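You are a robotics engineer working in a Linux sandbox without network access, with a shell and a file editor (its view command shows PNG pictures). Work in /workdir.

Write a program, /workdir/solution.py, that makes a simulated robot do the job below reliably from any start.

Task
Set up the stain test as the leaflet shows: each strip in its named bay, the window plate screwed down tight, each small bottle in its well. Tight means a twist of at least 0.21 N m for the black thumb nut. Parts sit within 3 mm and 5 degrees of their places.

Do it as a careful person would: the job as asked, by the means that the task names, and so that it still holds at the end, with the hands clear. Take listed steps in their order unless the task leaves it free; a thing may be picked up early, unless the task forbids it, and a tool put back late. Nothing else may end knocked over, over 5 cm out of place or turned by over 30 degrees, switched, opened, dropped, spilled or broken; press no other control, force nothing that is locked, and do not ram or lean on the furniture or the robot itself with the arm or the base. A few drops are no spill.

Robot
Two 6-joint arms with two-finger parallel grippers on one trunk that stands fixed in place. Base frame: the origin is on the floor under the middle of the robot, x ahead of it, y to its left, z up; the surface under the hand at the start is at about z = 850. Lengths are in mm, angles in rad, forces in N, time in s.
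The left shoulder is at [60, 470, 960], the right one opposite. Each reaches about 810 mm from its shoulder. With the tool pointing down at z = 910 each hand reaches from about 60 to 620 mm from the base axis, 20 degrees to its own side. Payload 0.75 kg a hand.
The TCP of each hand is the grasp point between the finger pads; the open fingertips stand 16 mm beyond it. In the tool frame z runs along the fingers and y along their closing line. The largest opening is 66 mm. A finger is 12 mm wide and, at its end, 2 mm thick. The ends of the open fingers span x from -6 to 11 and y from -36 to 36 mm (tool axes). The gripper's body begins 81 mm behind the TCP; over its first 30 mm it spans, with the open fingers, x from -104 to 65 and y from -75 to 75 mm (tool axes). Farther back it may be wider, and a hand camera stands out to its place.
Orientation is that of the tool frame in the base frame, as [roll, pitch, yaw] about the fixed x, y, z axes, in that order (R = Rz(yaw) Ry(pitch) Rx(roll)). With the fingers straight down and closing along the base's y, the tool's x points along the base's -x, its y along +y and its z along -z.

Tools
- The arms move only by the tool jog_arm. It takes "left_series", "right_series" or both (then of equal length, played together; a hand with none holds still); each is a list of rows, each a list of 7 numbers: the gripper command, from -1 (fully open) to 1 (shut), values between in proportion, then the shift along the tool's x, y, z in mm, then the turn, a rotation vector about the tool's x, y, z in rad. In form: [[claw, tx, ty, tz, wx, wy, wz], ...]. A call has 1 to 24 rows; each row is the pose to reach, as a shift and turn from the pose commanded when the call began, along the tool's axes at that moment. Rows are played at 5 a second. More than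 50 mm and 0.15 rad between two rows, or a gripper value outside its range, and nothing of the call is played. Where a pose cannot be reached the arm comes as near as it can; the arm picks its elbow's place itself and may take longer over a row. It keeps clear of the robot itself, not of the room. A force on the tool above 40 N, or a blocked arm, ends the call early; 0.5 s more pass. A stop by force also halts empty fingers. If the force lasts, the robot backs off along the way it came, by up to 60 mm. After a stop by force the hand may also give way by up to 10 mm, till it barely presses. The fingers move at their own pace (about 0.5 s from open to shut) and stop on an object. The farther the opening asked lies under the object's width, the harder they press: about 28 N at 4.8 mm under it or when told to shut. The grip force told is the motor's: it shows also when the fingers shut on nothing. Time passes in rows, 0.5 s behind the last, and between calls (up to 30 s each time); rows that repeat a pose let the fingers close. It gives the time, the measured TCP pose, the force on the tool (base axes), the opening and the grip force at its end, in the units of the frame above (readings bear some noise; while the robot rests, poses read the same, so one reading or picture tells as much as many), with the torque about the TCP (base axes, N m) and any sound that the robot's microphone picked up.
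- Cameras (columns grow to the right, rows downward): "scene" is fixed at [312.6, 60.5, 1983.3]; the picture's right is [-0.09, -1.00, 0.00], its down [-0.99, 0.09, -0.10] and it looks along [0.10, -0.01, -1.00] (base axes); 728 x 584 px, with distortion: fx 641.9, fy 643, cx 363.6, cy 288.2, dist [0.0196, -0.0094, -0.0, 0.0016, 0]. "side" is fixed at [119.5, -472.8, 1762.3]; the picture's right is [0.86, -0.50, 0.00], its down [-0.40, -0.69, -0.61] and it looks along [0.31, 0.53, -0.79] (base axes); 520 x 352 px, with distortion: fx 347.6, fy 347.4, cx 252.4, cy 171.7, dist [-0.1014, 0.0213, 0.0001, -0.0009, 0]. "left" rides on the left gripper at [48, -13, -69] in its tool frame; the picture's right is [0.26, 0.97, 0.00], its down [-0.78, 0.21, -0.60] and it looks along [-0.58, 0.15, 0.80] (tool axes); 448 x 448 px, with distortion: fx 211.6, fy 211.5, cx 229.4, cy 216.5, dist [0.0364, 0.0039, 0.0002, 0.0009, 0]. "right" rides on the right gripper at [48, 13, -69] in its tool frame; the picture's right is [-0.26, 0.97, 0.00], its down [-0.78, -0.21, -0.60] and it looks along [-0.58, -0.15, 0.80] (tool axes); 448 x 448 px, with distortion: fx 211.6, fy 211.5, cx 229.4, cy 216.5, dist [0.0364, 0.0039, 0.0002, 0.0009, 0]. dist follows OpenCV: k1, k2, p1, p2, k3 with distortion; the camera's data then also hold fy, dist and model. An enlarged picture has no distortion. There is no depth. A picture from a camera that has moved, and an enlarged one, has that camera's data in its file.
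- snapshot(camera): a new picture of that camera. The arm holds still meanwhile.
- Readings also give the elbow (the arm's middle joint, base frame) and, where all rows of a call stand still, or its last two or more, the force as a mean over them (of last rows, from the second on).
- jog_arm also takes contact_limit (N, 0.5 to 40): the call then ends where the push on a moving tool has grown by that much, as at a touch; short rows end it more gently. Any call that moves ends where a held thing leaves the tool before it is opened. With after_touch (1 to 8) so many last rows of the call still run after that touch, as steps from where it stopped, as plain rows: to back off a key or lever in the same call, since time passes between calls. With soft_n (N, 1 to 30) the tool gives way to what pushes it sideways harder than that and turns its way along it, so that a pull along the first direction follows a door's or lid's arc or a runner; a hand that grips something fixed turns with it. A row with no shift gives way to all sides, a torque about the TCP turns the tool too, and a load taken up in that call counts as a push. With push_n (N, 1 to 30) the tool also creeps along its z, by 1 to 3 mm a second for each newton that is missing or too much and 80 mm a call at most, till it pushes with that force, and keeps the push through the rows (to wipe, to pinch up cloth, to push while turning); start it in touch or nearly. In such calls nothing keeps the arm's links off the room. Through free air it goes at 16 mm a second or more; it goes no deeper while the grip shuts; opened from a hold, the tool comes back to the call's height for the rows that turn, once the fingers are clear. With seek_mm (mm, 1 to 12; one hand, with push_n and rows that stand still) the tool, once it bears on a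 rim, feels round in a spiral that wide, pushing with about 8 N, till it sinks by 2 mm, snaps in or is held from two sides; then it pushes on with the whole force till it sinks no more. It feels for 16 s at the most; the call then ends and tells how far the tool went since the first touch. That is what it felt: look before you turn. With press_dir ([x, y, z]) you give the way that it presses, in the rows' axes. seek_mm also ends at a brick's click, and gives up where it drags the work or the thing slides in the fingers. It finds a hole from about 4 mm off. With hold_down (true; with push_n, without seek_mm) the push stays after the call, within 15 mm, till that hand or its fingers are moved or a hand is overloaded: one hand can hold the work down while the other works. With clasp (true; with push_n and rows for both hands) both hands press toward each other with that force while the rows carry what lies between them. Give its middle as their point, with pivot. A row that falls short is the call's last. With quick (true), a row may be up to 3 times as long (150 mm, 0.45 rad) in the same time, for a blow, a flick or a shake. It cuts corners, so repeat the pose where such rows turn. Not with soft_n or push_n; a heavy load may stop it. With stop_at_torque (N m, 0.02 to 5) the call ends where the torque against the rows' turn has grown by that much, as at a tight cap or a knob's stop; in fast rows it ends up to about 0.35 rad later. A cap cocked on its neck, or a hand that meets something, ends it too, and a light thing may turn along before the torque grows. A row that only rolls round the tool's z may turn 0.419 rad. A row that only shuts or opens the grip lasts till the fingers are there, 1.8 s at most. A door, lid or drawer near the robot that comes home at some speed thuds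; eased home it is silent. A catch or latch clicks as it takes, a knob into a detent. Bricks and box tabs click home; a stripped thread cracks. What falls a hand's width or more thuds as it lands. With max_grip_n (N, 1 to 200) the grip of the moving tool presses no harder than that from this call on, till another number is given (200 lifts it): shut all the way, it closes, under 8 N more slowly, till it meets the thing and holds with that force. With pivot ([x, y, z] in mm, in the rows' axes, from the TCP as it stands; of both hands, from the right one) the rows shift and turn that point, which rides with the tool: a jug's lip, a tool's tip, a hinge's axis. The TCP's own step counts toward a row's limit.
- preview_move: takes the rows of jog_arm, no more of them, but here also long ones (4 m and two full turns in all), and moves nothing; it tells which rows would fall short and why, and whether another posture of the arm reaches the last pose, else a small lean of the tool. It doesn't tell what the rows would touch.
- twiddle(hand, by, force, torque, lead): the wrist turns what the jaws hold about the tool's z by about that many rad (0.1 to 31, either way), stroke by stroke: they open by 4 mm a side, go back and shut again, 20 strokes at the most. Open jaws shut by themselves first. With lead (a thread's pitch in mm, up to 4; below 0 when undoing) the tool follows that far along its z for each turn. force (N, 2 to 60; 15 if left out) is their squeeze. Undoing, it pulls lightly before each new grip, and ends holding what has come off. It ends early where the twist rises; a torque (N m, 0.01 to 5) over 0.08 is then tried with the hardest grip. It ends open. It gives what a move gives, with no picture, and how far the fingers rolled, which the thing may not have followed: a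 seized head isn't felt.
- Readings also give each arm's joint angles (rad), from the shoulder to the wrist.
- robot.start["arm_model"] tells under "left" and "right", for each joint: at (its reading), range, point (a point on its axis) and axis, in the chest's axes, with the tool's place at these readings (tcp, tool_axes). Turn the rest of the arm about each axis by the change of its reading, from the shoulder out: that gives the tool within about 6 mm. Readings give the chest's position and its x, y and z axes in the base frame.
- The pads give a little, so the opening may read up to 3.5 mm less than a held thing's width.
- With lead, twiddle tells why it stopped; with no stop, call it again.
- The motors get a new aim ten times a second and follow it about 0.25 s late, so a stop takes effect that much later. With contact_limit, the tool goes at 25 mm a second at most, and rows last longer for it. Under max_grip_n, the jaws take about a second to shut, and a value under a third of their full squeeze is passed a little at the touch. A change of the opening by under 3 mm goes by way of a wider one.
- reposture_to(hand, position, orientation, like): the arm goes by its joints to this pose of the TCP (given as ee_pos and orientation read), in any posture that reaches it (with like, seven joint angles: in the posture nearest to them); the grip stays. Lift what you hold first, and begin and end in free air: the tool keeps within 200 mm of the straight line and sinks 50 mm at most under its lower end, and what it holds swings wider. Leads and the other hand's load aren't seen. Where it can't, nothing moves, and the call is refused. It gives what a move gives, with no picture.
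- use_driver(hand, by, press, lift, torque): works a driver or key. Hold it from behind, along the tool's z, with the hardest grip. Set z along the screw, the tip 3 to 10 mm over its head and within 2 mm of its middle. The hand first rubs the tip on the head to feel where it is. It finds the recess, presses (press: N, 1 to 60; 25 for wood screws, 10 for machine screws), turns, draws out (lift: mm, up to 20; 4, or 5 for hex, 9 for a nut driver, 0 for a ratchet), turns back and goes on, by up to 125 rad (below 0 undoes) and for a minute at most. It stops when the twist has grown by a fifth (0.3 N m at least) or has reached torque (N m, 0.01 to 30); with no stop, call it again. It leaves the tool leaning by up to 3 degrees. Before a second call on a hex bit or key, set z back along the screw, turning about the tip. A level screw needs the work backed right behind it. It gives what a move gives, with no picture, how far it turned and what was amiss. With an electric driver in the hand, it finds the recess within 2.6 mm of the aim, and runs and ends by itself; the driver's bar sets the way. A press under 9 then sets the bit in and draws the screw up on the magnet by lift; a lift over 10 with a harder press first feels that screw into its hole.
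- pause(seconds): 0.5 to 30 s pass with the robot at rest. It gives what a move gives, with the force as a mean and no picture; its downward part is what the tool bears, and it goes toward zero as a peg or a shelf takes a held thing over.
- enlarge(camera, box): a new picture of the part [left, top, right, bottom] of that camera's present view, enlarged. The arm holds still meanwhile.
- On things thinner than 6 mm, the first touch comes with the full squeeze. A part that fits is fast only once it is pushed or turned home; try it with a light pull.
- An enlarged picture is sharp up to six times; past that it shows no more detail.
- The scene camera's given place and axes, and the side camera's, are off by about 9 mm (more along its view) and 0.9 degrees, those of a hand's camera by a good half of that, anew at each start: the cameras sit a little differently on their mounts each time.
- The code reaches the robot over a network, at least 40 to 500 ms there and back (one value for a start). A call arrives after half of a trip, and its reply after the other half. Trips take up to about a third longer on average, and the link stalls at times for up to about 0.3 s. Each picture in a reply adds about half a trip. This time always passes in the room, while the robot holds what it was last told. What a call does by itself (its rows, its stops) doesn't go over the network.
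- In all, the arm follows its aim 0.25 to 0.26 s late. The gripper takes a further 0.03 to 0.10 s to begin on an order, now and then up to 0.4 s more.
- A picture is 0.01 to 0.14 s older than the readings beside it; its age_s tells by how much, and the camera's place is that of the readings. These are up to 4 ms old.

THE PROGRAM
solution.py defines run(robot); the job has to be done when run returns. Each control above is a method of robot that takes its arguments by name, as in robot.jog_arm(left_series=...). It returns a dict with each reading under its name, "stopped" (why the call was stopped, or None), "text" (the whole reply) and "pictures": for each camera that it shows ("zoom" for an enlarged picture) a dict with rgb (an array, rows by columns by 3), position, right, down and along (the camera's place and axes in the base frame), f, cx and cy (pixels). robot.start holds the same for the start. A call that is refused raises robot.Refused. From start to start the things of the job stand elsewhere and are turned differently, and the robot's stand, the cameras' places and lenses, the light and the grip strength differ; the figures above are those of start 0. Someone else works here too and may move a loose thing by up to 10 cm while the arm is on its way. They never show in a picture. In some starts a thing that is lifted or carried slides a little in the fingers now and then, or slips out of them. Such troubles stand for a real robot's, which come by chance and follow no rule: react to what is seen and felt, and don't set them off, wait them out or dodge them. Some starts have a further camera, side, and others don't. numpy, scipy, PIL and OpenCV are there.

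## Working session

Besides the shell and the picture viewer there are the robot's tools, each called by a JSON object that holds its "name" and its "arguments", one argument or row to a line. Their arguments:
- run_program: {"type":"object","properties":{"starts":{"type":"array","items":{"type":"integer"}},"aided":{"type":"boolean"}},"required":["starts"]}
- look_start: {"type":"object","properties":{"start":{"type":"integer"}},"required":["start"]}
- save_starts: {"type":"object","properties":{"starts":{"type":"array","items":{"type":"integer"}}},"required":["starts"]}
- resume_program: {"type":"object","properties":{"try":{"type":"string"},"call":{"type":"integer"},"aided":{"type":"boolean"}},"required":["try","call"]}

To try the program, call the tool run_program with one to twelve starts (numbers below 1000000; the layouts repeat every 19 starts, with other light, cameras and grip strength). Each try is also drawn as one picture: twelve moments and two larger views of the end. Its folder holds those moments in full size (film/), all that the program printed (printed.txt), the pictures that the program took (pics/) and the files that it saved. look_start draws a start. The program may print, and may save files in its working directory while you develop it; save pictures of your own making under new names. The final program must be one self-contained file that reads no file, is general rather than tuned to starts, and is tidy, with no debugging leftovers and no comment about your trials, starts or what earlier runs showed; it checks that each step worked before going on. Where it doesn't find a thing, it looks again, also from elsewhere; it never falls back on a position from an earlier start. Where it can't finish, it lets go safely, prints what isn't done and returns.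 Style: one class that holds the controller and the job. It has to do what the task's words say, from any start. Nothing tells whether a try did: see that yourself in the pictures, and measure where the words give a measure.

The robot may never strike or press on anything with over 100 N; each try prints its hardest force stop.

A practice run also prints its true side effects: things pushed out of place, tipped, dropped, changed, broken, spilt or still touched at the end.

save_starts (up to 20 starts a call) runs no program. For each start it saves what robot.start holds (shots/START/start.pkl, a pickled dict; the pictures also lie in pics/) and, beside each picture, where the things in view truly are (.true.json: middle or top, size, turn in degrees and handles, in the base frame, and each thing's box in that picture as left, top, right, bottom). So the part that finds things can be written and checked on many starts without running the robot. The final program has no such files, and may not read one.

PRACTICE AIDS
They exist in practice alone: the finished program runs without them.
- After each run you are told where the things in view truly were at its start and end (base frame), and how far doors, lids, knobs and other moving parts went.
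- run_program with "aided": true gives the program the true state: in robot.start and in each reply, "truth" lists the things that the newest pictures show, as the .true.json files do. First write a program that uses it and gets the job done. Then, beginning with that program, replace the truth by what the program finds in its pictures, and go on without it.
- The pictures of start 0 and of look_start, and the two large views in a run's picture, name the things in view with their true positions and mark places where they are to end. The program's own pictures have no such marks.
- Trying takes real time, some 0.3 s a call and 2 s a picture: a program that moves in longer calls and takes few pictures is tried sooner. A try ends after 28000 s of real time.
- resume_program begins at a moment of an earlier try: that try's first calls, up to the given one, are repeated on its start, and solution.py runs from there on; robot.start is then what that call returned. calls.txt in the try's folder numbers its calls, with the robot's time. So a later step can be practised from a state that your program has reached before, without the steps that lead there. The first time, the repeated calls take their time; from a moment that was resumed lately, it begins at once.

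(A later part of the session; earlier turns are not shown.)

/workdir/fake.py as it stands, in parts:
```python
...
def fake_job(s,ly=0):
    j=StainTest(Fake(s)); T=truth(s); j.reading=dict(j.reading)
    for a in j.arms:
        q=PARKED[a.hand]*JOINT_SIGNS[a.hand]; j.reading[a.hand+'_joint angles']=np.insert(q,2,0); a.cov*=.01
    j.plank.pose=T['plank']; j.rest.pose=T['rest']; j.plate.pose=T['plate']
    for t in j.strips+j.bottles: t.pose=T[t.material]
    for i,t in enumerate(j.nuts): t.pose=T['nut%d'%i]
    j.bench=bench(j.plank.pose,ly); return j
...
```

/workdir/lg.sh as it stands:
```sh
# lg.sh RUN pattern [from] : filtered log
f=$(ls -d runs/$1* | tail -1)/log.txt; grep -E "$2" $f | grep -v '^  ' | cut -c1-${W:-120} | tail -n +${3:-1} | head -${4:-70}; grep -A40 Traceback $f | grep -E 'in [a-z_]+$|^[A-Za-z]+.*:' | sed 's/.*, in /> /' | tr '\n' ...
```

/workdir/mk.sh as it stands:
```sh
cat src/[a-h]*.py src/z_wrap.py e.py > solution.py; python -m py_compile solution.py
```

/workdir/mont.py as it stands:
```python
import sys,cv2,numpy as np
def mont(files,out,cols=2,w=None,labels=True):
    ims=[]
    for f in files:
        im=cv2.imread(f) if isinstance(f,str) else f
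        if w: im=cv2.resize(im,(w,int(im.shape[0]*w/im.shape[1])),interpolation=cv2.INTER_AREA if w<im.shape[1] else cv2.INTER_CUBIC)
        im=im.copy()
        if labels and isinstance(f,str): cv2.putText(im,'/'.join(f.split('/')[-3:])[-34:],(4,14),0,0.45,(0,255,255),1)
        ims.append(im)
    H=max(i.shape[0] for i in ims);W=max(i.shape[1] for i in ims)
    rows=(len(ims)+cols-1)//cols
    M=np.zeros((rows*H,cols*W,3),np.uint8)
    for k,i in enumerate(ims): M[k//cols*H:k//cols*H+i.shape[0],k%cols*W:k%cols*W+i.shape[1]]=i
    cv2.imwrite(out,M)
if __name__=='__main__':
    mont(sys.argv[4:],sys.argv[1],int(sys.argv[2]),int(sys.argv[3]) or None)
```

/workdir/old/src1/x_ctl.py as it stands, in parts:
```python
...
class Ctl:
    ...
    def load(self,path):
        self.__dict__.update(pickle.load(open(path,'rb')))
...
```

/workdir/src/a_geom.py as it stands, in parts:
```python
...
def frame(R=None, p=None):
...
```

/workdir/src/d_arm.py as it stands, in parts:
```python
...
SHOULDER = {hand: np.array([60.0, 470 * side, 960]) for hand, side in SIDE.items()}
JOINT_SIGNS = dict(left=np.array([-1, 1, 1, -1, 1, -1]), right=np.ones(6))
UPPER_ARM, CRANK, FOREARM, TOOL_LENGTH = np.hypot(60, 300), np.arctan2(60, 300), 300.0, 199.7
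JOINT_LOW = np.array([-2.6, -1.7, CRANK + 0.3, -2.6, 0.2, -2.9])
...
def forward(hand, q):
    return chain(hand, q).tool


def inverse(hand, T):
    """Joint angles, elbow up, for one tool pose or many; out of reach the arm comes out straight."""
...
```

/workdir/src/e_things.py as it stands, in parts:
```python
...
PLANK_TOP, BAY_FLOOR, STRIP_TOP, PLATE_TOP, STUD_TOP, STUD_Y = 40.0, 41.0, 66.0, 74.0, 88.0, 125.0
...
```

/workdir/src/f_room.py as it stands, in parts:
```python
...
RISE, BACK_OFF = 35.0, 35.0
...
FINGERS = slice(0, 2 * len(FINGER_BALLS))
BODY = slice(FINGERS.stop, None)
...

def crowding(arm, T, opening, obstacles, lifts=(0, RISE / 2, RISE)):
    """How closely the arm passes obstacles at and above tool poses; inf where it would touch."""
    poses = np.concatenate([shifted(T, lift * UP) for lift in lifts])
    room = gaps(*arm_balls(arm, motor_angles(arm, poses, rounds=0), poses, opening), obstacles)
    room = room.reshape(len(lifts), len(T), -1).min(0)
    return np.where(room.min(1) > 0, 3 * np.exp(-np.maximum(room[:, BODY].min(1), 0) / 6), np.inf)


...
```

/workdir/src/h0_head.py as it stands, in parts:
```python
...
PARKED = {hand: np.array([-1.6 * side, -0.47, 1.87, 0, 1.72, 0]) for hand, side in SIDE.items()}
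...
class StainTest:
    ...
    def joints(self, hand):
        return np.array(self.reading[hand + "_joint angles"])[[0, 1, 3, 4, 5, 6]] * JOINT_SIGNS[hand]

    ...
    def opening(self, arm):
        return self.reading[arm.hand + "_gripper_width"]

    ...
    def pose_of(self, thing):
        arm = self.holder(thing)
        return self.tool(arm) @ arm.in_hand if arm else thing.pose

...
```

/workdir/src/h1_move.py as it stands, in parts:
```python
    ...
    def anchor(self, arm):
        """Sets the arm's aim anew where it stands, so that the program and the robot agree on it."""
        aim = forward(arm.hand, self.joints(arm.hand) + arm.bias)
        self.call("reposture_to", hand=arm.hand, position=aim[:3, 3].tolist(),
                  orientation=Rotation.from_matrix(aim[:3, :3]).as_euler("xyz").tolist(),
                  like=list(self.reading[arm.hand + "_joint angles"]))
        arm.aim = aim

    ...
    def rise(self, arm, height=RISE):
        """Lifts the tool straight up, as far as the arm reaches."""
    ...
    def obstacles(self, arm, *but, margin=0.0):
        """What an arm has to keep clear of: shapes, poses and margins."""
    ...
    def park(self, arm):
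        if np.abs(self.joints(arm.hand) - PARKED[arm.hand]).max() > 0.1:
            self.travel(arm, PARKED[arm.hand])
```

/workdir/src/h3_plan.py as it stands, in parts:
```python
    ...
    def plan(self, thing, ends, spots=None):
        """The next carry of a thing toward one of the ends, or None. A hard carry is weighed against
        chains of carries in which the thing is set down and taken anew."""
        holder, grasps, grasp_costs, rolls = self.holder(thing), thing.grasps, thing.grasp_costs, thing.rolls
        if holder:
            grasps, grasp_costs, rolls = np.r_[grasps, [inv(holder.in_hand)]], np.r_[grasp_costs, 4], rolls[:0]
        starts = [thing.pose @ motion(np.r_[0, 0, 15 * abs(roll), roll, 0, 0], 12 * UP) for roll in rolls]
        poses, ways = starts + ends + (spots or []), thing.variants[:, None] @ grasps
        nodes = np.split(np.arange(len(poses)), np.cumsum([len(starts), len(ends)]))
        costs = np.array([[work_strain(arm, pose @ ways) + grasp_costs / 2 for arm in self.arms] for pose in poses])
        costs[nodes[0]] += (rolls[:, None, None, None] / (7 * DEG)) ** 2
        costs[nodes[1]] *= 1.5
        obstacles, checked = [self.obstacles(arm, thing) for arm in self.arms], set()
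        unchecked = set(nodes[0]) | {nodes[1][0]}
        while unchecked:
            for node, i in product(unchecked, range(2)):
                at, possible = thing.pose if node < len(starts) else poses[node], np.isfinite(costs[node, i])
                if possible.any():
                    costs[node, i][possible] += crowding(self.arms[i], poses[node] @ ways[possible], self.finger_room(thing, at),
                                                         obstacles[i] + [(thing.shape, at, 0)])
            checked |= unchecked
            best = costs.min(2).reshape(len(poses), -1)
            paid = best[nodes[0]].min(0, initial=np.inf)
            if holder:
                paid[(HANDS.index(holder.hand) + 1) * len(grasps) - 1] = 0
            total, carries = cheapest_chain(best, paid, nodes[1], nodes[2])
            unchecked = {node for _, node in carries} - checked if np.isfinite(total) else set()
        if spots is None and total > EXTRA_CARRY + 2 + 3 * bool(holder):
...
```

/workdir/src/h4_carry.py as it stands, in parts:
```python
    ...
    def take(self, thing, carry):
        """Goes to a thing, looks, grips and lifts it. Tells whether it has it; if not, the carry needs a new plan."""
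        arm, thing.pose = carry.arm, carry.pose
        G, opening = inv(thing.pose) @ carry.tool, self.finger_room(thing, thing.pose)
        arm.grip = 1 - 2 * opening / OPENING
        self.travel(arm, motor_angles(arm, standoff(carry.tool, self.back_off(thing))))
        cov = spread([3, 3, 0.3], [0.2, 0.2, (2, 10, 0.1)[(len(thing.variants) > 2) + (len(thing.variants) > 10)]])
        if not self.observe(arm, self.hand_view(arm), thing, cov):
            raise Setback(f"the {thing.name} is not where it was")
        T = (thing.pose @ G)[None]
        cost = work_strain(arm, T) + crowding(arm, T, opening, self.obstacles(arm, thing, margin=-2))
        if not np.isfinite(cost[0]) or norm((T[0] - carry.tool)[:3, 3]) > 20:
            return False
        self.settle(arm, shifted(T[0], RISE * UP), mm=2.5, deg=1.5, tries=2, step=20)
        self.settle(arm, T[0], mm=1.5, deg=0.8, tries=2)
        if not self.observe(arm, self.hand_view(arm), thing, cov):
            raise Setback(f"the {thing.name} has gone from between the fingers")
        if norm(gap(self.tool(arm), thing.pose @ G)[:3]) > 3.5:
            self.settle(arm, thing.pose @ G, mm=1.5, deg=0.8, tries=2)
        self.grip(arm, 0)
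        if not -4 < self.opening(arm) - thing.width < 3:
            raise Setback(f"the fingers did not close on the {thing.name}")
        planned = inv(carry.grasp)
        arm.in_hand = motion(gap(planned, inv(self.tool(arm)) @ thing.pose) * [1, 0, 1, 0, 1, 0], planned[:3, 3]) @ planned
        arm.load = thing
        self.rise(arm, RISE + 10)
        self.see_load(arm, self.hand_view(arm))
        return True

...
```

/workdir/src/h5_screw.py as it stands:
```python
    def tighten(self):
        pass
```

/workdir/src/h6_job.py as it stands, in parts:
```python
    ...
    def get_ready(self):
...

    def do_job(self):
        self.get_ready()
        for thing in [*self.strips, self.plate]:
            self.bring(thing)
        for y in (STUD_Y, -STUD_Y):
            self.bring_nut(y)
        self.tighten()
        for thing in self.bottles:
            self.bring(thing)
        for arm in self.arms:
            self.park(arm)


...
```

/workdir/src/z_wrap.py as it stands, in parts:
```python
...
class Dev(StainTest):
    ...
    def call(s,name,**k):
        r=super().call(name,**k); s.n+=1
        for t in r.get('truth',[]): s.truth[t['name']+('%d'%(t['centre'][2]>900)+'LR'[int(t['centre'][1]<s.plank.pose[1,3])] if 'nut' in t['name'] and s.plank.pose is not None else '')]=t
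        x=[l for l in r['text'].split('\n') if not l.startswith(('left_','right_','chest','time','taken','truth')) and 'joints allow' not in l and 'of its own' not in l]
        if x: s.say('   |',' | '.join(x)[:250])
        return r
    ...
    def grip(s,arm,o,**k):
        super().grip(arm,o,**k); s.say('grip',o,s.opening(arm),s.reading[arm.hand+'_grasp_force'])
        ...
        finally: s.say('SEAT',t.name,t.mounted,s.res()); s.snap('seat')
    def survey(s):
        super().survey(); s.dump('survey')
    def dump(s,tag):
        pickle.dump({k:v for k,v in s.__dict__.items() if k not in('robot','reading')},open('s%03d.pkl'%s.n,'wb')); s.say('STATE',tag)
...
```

```bash
cd /workdir; sh lg.sh 017 . 13 75
```

```text
#8 t26  swing left 1 miss [  3   6 -12   0   0  -2]
#9 t26  see plank [-10.1 -15.1   6.5  -2.2   1.4  -1.7] sh0.99 n540 
#10 t29  swing left 1 miss [  5  -3 -13  -3  10  -1]
#11 t29  see plank [ 2.7  0.7 -1.1 -0.   0.1  0.2] sh0.99 n401 
#12 t32  swing left 1 miss [-1 -8  2 -1 -2  1]
#13 t32  see plank [ 1.4  1.4  0.5 -0.2 -0.3  0.2] sh0.94 n579 
#14 t38  swing left 1 miss [-3 15  2  0 -1 -5]
#15 t41  swing right 1 miss [ 6 -1 -6 -2 -4  8]
#18 t43  see plank [-2.8 -9.7 -6.7 -1.   1.7  0.8] sh0.99 n534 
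#19 t46  swing right 1 miss [ -4 -10  12   7 -11 -10]
#27 t52  see plank [ 1.8  1.1  1.8  0.1 -0.1 -0. ] sh0.94 n656 
#28 t56  swing right 1 miss [  0  -2 -10   1   4   2]
#31 t57  see plank [-1.3  1.4  0.7  0.  -0.1  0.1] sh0.98 n291 
#32 t62  swing right 1 miss [12 20 -6 -2  4  9]
#33 t62  STATE survey
#33 t62  PLAN plastic strip left n1 c0.7 lean 0 off 0 to [455.3 116.1 891. ] 0.3s
#35 t70  swing left 1 miss [  0 -17  15  -2  -5  -2]
#36 t70  see plastic [-0.3  0.8  0.1  0.2 -0.1  0.1] sh1.00 n99 
#37 t72  settle 1 [ 0.1  1.3  1.1 -0.  -0.2  0.3] bias [  2 -23   1   0  -2  -2]
#40 t76  settle 3 [-1.   1.2  1.2 -0.2  0.2  0.1] bias [  2 -24  -3   0  -3  -4]
#41 t76  see plastic [-0.4  0.3  0.2 -0.  -0.1 -0.1] sh1.00 n88 
#42 t78  grip 0 49.1 26.1
#45 t81  load [-0.1 -0.2  1.  -0.   0.   0. ] sh0.98 n74 
#45 t81  PLAN plastic strip left n2 c9.6 lean 0 off -0 to [296. 183. 850.] 0.7s
#46 t87  swing left 3 miss [ 0 10 -7  0  3  3]
#48 t90  settle 2 [-0.4 -0.9 -1.6  0.3  0.3  0.1] bias [  1 -25   0  -2  -3  -5]
#49 t90  load [-0.  -0.  -0.1 -0.1 -0.1  0. ] sh0.74 n52 
#49 t90  see plank [ 0.3  1.7  0.3  0.2 -0.2  0. ] sh0.96 n298 
#50 t92  settle 1 [-0.  -1.5 -0.4 -0.  -0.1 -0.4] bias [ -1 -23  -3  -1  -3  -3]
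#52 t96  grip 66.0 66.2 0.0
#56 t104  swing left 1 miss [  2  17   6   2 -13   5]
#57 t104  STATE survey
#57 t104  PLAN plastic strip left n1 c0.6 lean 0 off 0 to [455.3 116.1 891. ] 0.2s
#58 t108  swing left 1 miss [ -6 -15   7  -1  -1  -6]
#59 t108  see plastic [-2.6 -2.6  0.1 -0.   0.  -0.2] sh0.15 n14 FAIL
Traceback (most recent call last):
<run_path>.Setback: the plastic strip is not where it was
Traceback (most recent call last): > run > experiment > do_job > bring > carry > take 
```

```bash
cd /workdir; ls runs/017*/pics | tail -4; rm -f v/a.png; python mont.py v/a.png 3 420 runs/017*/d049_load.jpg $(ls runs/017*/pics/*scene.png | tail -1) runs/017*/d059*.jpg
```

```text
072_scene.json
072_scene.png
074_left.json
074_left.png
```

View /workdir/v/a.png

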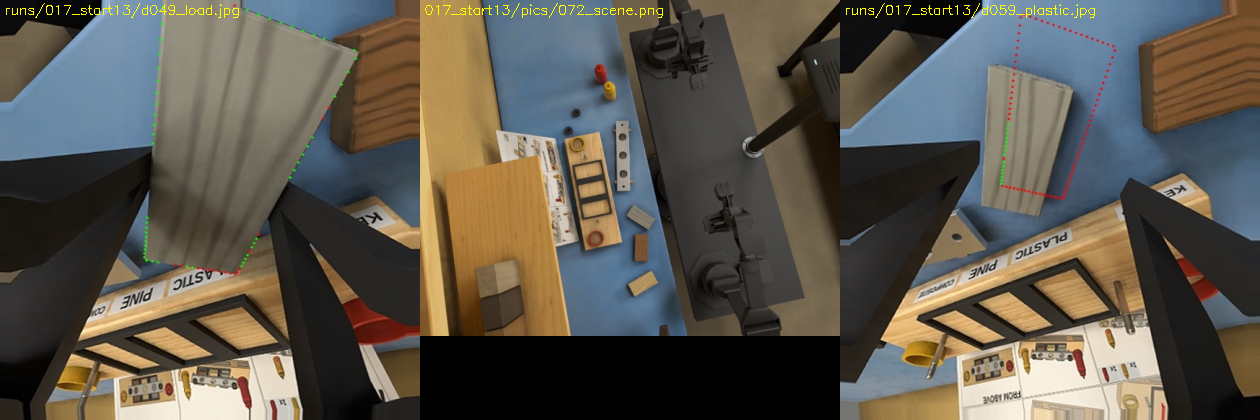

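```bash
cd /workdir; . ./env.sh; cat > ed.py <<'E'
def sub(p,*pairs):
    s=open('src/'+p).read()
    for a,b in zip(pairs[::2],pairs[1::2]):
        assert s.count(a)==1,(p,s.count(a),a)
        s=s.replace(a,b)
    open('src/'+p,'w').write(s)
def cut(p,a,b,new):
    s=open('src/'+p).read(); i=s.index(a); j=s.index(b,i) if b else len(s); open('src/'+p,'w').write(s[:i]+new+s[j:])
E
python - <<'E'
from ed import *
sub('d_arm.py','JOINT_SIGNS = dict(left=np.array([-1, 1, 1, -1, 1, -1]), right=np.ones(6))\n','')
sub('h0_head.py','''        return np.array(self.reading[hand + "_joint angles"])[[0, 1, 3, 4, 5, 6]] * JOINT_SIGNS[hand]''',
'''        """The motors' angles, from the tool's pose, which is read more finely than they are."""
        R = Rotation.from_euler("xyz", self.reading[hand + "_orientation"]).as_matrix()
        return inverse(hand, frame(R, self.reading[hand + "_ee_pos"]))''')
sub('f_room.py','''    return np.where(room.min(1) > 0, 3 * np.exp(-np.maximum(room[:, BODY].min(1), 0) / 6), np.inf)''',
'''    closeness = np.minimum(room[:, FINGERS].min(1) / 1.3, room[:, BODY].min(1) / 6)
    return np.where(room.min(1) > -leave, 2.5 * np.exp(-np.maximum(closeness, -0.5)), np.inf)''',
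'lifts=(0, RISE / 2, RISE)):','lifts=(0, RISE / 2, RISE), leave=0.0):',
'inf where it would touch."""','inf where a margin falls short by over leave."""')
sub('h3_plan.py','obstacles[i] + [(thing.shape, at, 0)])','obstacles[i] + [(thing.shape, at, 0)], leave=3 * bool(holder))',
'np.r_[grasp_costs, 4]','np.r_[grasp_costs, 0]')
sub('h4_carry.py','self.obstacles(arm, thing, margin=-2))','self.obstacles(arm, thing), leave=2)')
cut('h6_job.py','    def do_job','\n\ndef run','''    def recover(self):
        """Takes stock after a setback, and lifts the hands away from the work."""
        self.call("pause", seconds=0.5)
        for arm in self.arms:
            if np.abs(self.joints(arm.hand) - PARKED[arm.hand]).max() < 0.1:
                continue
            self.anchor(arm)
            if arm.load and self.opening(arm) < arm.load.width - 6:
                arm.load.pose, arm.load = self.pose_of(arm.load), None
            if not arm.load and self.opening(arm) > 5 and arm.grip > 0.9:
                self.grip(arm, self.opening(arm) + 10)
            self.rise(arm)

    def attempt(self, step, *arguments):
        for tries_left in range(5, -1, -1):
            try:
                return step(*arguments)
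            except Setback as setback:
                if not tries_left:
                    raise
                print(f"Trying again: {setback}.")
                self.recover()

    def do_job(self):
        self.get_ready()
        for thing in [*self.strips, self.plate]:
            self.attempt(self.bring, thing)
        for y in (STUD_Y, -STUD_Y):
            self.attempt(self.bring_nut, y)
        self.attempt(self.tighten)
        for thing in self.bottles:
            self.attempt(self.bring, thing)
        for arm in self.arms:
            self.park(arm)
''')
sub('z_wrap.py',"    def survey(s):","    def tighten(s):\n        s.dump('tighten'); super().tighten()\n    def survey(s):")
s=open('fake.py').read().replace("q=PARKED[a.hand]*JOINT_SIGNS[a.hand]; j.reading[a.hand+'_joint angles']=np.insert(q,2,0);","F=forward(a.hand,PARKED[a.hand]); j.reading[a.hand+'_ee_pos']=F[:3,3]; j.reading[a.hand+'_orientation']=Rotation.from_matrix(F[:3,:3]).as_euler('xyz');"); open('fake.py','w').write(s)
E
sh mk.sh
```

```text
(no output)
```

{"name": "run_program", "arguments": {
  "starts": [13],
  "aided": true
}}

```text
start 13: the program ran to its end; ended at 1366 s after 883 calls; force stops 0; side effects: none; picture: runs/018_start13/film.png
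truly, at the start (base frame, mm): plastic test strip middle [581.0, 383.0, 862.0], turned -44.0 degrees; pine test strip middle [344.0, 423.0, 862.0], turned -72.0 degrees; composite test strip middle [322.0, 294.0, 862.0], turned -13.0 degrees; window plate middle [317.0, -71.0, 868.0], turned -100.0 degrees; small ketchup bottle middle [336.0, -407.0, 920.0], turned 157.0 degrees; small mustard bottle middle [315.0, -328.0, 920.0], turned 6.0 degrees; black thumb nut middle [465.0, -285.0, 859.0], turned 103.0 degrees; black thumb nut middle [509.0, -218.0, 859.0], turned -14.0 degrees; plate rest middle [317.0, -71.0, 857.0], turned -100.0 degrees; stain test plank middle [460.0, 40.0, 894.0], turned -90.0 degrees; stain test leaflet middle [656.0, 15.0, 983.0], turned -87.0 degrees
truly, at the end (base frame, mm): plastic test strip middle [467.0, 124.0, 903.0], turned -89.0 degrees; pine test strip middle [469.0, 48.0, 903.0], turned 91.0 degrees; composite test strip middle [470.0, -26.0, 903.0], turned 91.0 degrees; window plate middle [469.0, 49.0, 920.0], turned -90.0 degrees; small ketchup bottle middle [486.0, 235.0, 961.0], turned -128.0 degrees; small mustard bottle middle [491.0, -135.0, 961.0], turned 4.0 degrees; black thumb nut middle [470.0, -76.0, 940.0], turned 92.0 degrees; black thumb nut middle [467.0, 174.0, 940.0], turned 19.0 degrees; plate rest middle [316.0, -70.0, 857.0], turned -101.0 degrees
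```

```bash
cd /workdir; sh lg.sh 018 'PLAN|MISFIT|SEAT|FAIL|Trying|\||STATE t'
```

```text
#22 t53  PLAN plastic strip left n1 c2.2 lean 10 off -14 to [455.3 116.  891. ] 0.2s
#34 t70  PLAN plastic strip left n1 c0.6 lean 10 off -13 to [455.3 116.  891. ] 0.1s
#42 t87  MISFIT plastic 1.2 -1.5 TRUE [1, 76, 53] y-90 t0
#47 t94  MISFIT plastic 0.6 0.7 TRUE [1, 75, 53] y-90 t0
#47 t94  SEAT plastic strip True [ 0.6 -0.3 -1.  -1.2 -1.3  0. ] sh0.94 n98
#49 t99  PLAN pine strip left n1 c3.0 lean -20 off 0 to [454.9  41.  891. ] 0.2s
#59 t115  PLAN pine strip left n1 c2.0 lean -20 off -1 to [454.9  41.  891. ] 0.1s
#73 t142  MISFIT pine st 1.0 -1.3 TRUE [0, 0, 53] y90 t0
#78 t148  MISFIT pine st 0.0 -0.9 TRUE [0, 0, 53] y90 t0
#78 t148  SEAT pine strip True [ 0.  -0.1 -2.   1.2 -0.7 -0.1] sh1.00 n65
#80 t154  PLAN composite strip left n1 c10.4 lean 40 off -0 to [454.6 -34.1 891. ] 0.6s
#92 t172  PLAN composite strip left n1 c7.7 lean 40 off 2 to [454.6 -34.1 891. ] 0.0s
#105 t199  MISFIT composi 0.6 -0.8 TRUE [0, -75, 53] y90 t0
#110 t205  MISFIT composi 2.9 0.8 TRUE [0, -75, 53] y90 t0
#110 t205  SEAT composite strip False [ 2.8  1.  -1.3  3.9 -0.4  0.3] sh0.88 n54
#113 t212  PLAN composite strip right n1 c6.7 lean 25 off -14 to [454.5 -34.  891. ] 0.3s
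#125 t229  PLAN composite strip right n1 c2.0 lean 25 off -13 to [454.5 -34.  891. ] 0.1s
#134 t244  MISFIT composi 0.6 -1.1 TRUE [1, -74, 53] y90 t0
#139 t250  MISFIT composi 0.7 3.4 TRUE [1, -74, 53] y90 t0
#139 t250  SEAT composite strip False [-0.6  0.   0.7 -0.3  3.   0.5] sh0.88 n95
#141 t255  PLAN composite strip right n1 c4.7 lean 25 off -14 to [454.8 -34.  891. ] 0.3s
#152 t272  PLAN composite strip right n1 c2.1 lean 21 off -14 to [454.8 -34.  891. ] 0.1s
#161 t287  MISFIT composi 1.0 -0.9 TRUE [1, -75, 53] y90 t0
#166 t293  MISFIT composi 0.5 4.0 TRUE [1, -75, 53] y90 t0
#166 t293  SEAT composite strip False [-0.2  0.6  1.8  0.5  2.2  0.3] sh0.86 n94
#168 t298  PLAN composite strip right n1 c4.8 lean 25 off -14 to [455.6 -33.  891. ] 0.3s
#178 t314  PLAN composite strip right n1 c2.2 lean 22 off -14 to [455.6 -33.  891. ] 0.0s
#188 t330  MISFIT composi 2.4 -1.5 TRUE [1, -75, 53] y90 t0
#193 t336  MISFIT composi 0.1 3.2 TRUE [1, -75, 53] y90 t0
#193 t336  SEAT composite strip False [ 0.1  0.1  0.4 -0.8  2.8  0.3] sh0.90 n99
#195 t342  PLAN composite strip right n1 c5.2 lean 25 off -14 to [456.2 -32.6 891. ] 0.2s
#207 t359  PLAN composite strip right n1 c2.3 lean 22 off -13 to [456.2 -32.6 891. ] 0.1s
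#216 t374  MISFIT composi 2.4 -1.5 TRUE [1, -75, 53] y90 t0
#221 t380  MISFIT composi 0.3 4.0 TRUE [1, -75, 53] y90 t0
#221 t380  SEAT composite strip False [-0.1  0.5  1.9  0.3  2.3  0.2] sh0.85 n93
#223 t386  PLAN composite strip right n1 c5.1 lean 25 off -14 to [456.9 -32.1 891. ] 0.2s
#234 t403  PLAN composite strip right n1 c2.4 lean 22 off -15 to [456.9 -32.1 891. ] 0.1s
#244 t418  MISFIT composi 0.5 -0.9 TRUE [1, -74, 53] y90 t0
#249 t424  MISFIT composi 0.3 3.9 TRUE [1, -74, 53] y90 t0
#249 t424  SEAT composite strip False [-0.1  0.3  1.2  0.7  2.7  0.2] sh0.87 n95
Trying again: the composite strip does not sit in its place.
#255 t435  PLAN composite strip right n1 c5.2 lean 25 off -14 to [457.4 -31.8 891. ] 0.3s
#265 t450  PLAN composite strip right n1 c2.5 lean 23 off -12 to [457.4 -31.8 891. ] 0.0s
#275 t466  MISFIT composi 2.3 -1.7 TRUE [1, -74, 53] y90 t0
#280 t472  MISFIT composi 0.4 3.5 TRUE [1, -74, 53] y90 t0
#280 t472  SEAT composite strip False [0.1 0.6 1.1 0.2 2.6 0.2] sh0.89 n96
#282 t478  PLAN composite strip right n1 c5.6 lean 35 off 0 to [458.4 -30.7 891. ] 0.2s
#293 t494  PLAN composite strip right n1 c3.2 lean 33 off 0 to [458.4 -30.7 891. ] 0.1s
#303 t510  MISFIT composi 0.7 -1.3 TRUE [1, -74, 54] y91 t0
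#308 t515  MISFIT composi 1.2 2.5 TRUE [1, -75, 53] y91 t0
#308 t515  SEAT composite strip True [-0.5  1.3  1.1  2.8  0.2  0.2] sh0.89 n71
#310 t521  PLAN window plate left n1 c4.4 lean 20 off -0 to [459.1  45.3 921. ] 0.1s
#321 t538  PLAN window plate left n1 c3.6 lean 20 off -1 to [459.1  45.3 921. ] 0.0s
#334 t557  MISFIT window  3.0 1.7 TRUE [-1, 1, 73] y-90 t1
#342 t568  MISFIT window  3.4 1.7 TRUE [-1, 1, 73] y-89 t0
#353 t582  MISFIT window  3.3 1.5 TRUE [0, 1, 72] y-90 t1
#360 t590  MISFIT window  3.3 1.5 TRUE [0, 1, 72] y-89 t0
Trying again: the window plate does not go into its place.
#367 t598  PLAN window plate left n1 c4.4 lean 17 off -1 to [460.2  45.6 921. ] 0.0s
#377 t610  MISFIT window  3.2 1.8 TRUE [0, 1, 73] y-90 t0
#387 t621  MISFIT window  2.7 4.4 TRUE [0, 0, 73] y-90 t2
#394 t630  MISFIT window  3.2 2.5 TRUE [0, 1, 72] y-89 t1
#406 t646  MISFIT window  2.9 1.8 TRUE [0, 1, 72] y-89 t0
Trying again: the window plate does not go into its place.
#413 t654  PLAN window plate left n1 c4.9 lean 16 off -1 to [460.7  45.8 921. ] 0.0s
#424 t667  MISFIT window  3.3 7.0 TRUE [-1, 1, 78] y-89 t0
#434 t680  MISFIT window  3.2 1.6 TRUE [-1, 1, 73] y-90 t0
#442 t692  MISFIT window  3.4 7.1 TRUE [0, 1, 76] y-90 t1
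#453 t704  MISFIT window  2.7 7.6 TRUE [0, 0, 73] y-90 t2
Trying again: the window plate does not go into its place.
```

```bash
cd /workdir; W=100 sh lg.sh 018 'PLAN|MISFIT|SEAT|FAIL|Trying|\||STATE t' 71 70 | grep -v 'MISFIT window' | cut -d' ' -f1,3-; cd runs/018*; rm -f ../../v/a.png; python ../../mont.py ../../v/a.png 3 430 d110_seat.jpg d139_seat.jpg d139_plank.jpg d321_load.jpg d334_load.jpg d334_plank.jpg
```

```text
#460  PLAN window plate left n1 c3.8 lean 22 off -1 to [460.9  46.1 921. ] 0.0s
#483  SEAT window plate False [ 1.   0.8  5.7 -0.5 -0.8 -0. ] sh0.97 n176
#485  PLAN window plate left n1 c6.1 lean 25 off 0 to [461.3  46.2 921. ] 0.1s
#495  PLAN window plate left n1 c3.8 lean 25 off 1 to [461.3  46.2 921. ] 0.0s
#532  SEAT window plate True [ 0.1  1.9 -1.2 -0.1  0.7 -0. ] sh0.98 n167
#534  PLAN thumb nut right n2 c8.2 lean 0 off 0 to [254.  -6. 850.] 3.2s
#546  PLAN thumb nut right n2 c9.4 lean 0 off -1 to [254.  15. 850.] 3.8s
#557  PLAN thumb nut left n1 c0.7 lean 0 off 0 to [461.  171.4 931. ] 0.2s
#568  PLAN thumb nut left n1 c0.4 lean -0 off -1 to [461.  171.4 931. ] 0.1s
#579  MISFIT thumb n 3.9 5.3 TRUE [2, 123, 96] y19 t5
#586  MISFIT thumb n 0.2 -1.0 TRUE [-1, 125, 90] y19 t0
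#591  MISFIT thumb n 0.3 0.4 TRUE [-1, 125, 90] y19 t0
#591  SEAT thumb nut True [-0.2  0.3  0.4 -0.1 -0.2 -0.1] sh1.00 n42
#593  PLAN thumb nut right n1 c2.1 lean 15 off 0 to [462.4 -77.8 931. ] 0.1s
#604  PLAN thumb nut right n1 c1.3 lean 15 off -0 to [462.4 -77.8 931. ] 0.0s
#614  MISFIT thumb n 0.3 -0.9 TRUE [1, -125, 90] y92 t0
#619  MISFIT thumb n 0.6 -1.0 TRUE [1, -125, 90] y92 t0
#619  SEAT thumb nut True [ 0.1  0.7 -1.   0.2  0.1  0.3] sh0.94 n50
#619  STATE tighten
#621  PLAN ketchup bottle right n2 c11.5 lean 10 off 0 to [275.  -6. 850.] 7.2s
#633  PLAN ketchup bottle right n2 c11.0 lean 10 off 1 to [275.  -6. 850.] 4.5s
#648  PLAN ketchup bottle left n1 c2.3 lean 10 off 0 to [481.2 232.5 890. ] 0.7s
#657  PLAN ketchup bottle left n1 c1.6 lean 10 off -0 to [481.2 232.5 890. ] 0.3s
#665  MISFIT ketchup 1.9 3.2 TRUE [17, 185, 111] y-128 t0
#670  MISFIT ketchup 0.6 1.6 TRUE [17, 186, 111] y-128 t0
#670  SEAT ketchup bottle True [ 0.3 -0.5  1.4 -0.4 -0.3  0. ] sh0.97 n36
#672  PLAN mustard bottle right n1 c2.4 lean 15 off 0 to [ 482.8 -137.3  890. ] 0.4s
#684  PLAN mustard bottle right n1 c1.6 lean 15 off -1 to [ 482.8 -137.3  890. ] 0.2s
#695  MISFIT mustard 3.5 3.7 TRUE [21, -185, 111] y6 t0
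#708  MISFIT mustard 0.9 15.3 TRUE [25, -183, 125] y5 t9
#720  MISFIT mustard 1.7 16.3 TRUE [28, -182, 123] y3 t11
#729  MISFIT mustard 4.0 3.8 TRUE [22, -185, 111] y4 t1
Trying the mustard bottle does not go into its place.
#736  PLAN mustard bottle right n1 c1.9 lean 19 off -2 to [ 482.4 -137.   890. ] 0.2s
#747  MISFIT mustard 0.7 17.6 TRUE [28, -182, 123] y3 t11
#756  MISFIT mustard 4.8 6.5 TRUE [23, -184, 111] y4 t0
#763  MISFIT mustard 3.9 3.9 TRUE [22, -185, 111] y4 t0
#770  MISFIT mustard 5.3 3.8 TRUE [23, -184, 111] y4 t0
Trying the mustard bottle does not go into its place.
#777  PLAN mustard bottle right n1 c2.1 lean 22 off -2 to [ 482.2 -137.   890. ] 0.2s
#789  MISFIT mustard 2.9 3.5 TRUE [21, -185, 111] y4 t0
#798  MISFIT mustard 4.3 3.5 TRUE [22, -185, 111] y3 t0
#805  MISFIT mustard 4.8 3.4 TRUE [23, -184, 111] y3 t1
#814  MISFIT mustard 3.7 3.5 TRUE [22, -185, 111] y3 t0
Trying the mustard bottle does not go into its place.
#821  PLAN mustard bottle right n1 c2.0 lean 18 off -2 to [ 482.2 -136.9  890. ] 0.2s
#831  MISFIT mustard 2.9 16.3 TRUE [31, -179, 121] y3 t14
#844  MISFIT mustard 2.6 14.7 TRUE [30, -180, 121] y3 t13
#854  MISFIT mustard 5.1 12.9 TRUE [25, -182, 112] y4 t4
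#862  MISFIT mustard 1.7 10.8 TRUE [24, -183, 111] y4 t2
Trying the mustard bottle does not go into its place.
#869  PLAN mustard bottle right n1 c3.1 lean 33 off -2 to [ 481.9 -136.9  890. ] 0.2s
#877  MISFIT mustard 1.3 2.7 TRUE [23, -184, 111] y4 t0
#882  MISFIT mustard 1.2 1.9 TRUE [22, -184, 111] y4 t0
#882  SEAT mustard bottle True [ 1.3  0.2  1.4 -0.8  0.9  0. ] sh0.82 n51
```

View /workdir/v/a.png

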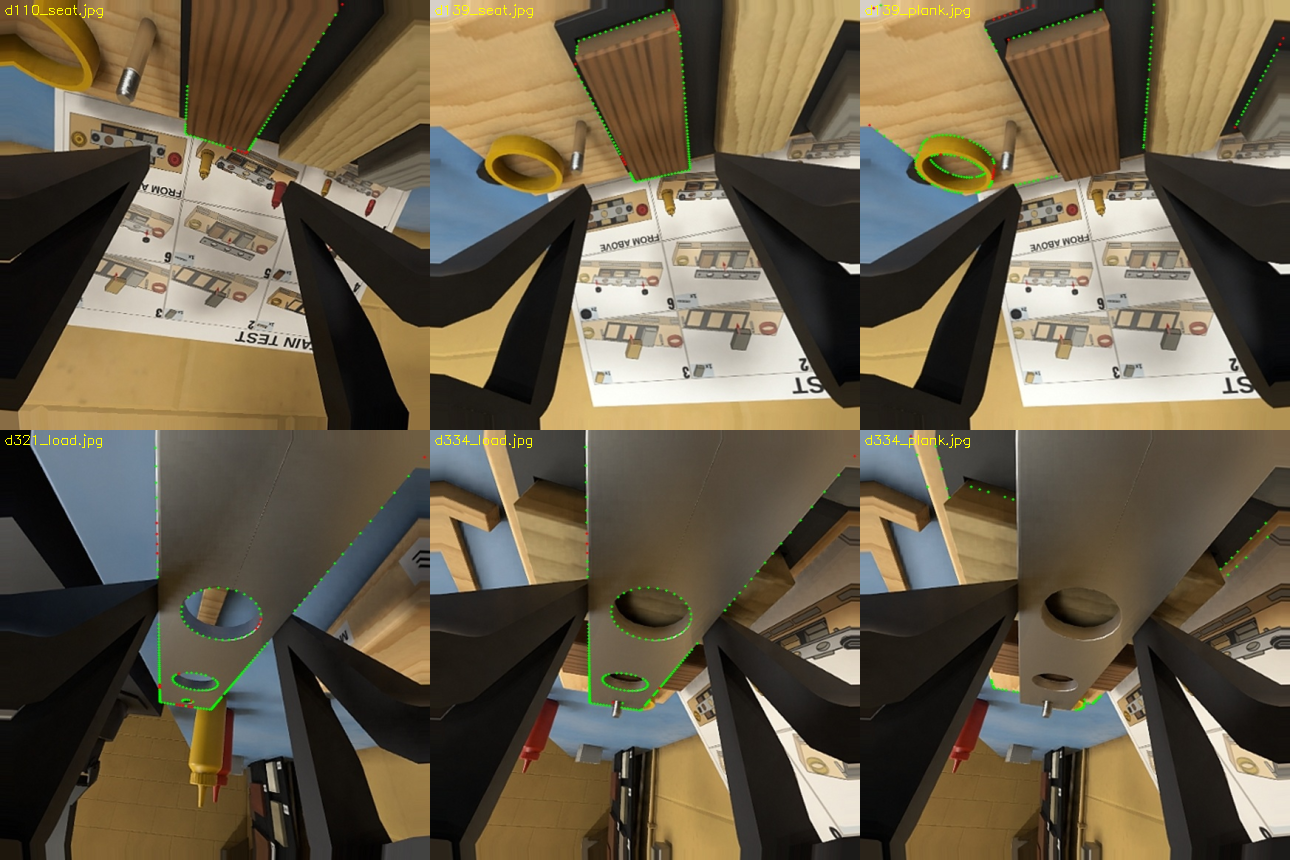

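```bash
cd /workdir && ls && wc -l src/*.py
```

```text
__pycache__
cams.pkl
dev.py
e.py
ed.py
env.sh
fake.py
fing.pkl
hand.pkl
lg.sh
mk.sh
mont.py
old
on.pkl
pics
plot.py
runs
shots
solution.py
src
start0
t1.py
t2.py
t3.py
v
  108 src/a_geom.py
   91 src/b_shape.py
  243 src/c_vision.py
  104 src/d_arm.py
   89 src/e_things.py
  102 src/f_room.py
   78 src/g_survey.py
   91 src/h0_head.py
  155 src/h1_move.py
  137 src/h2_see.py
   63 src/h3_plan.py
  171 src/h4_carry.py
    3 src/h5_screw.py
   56 src/h6_job.py
   72 src/z_wrap.py
 1563 total
```

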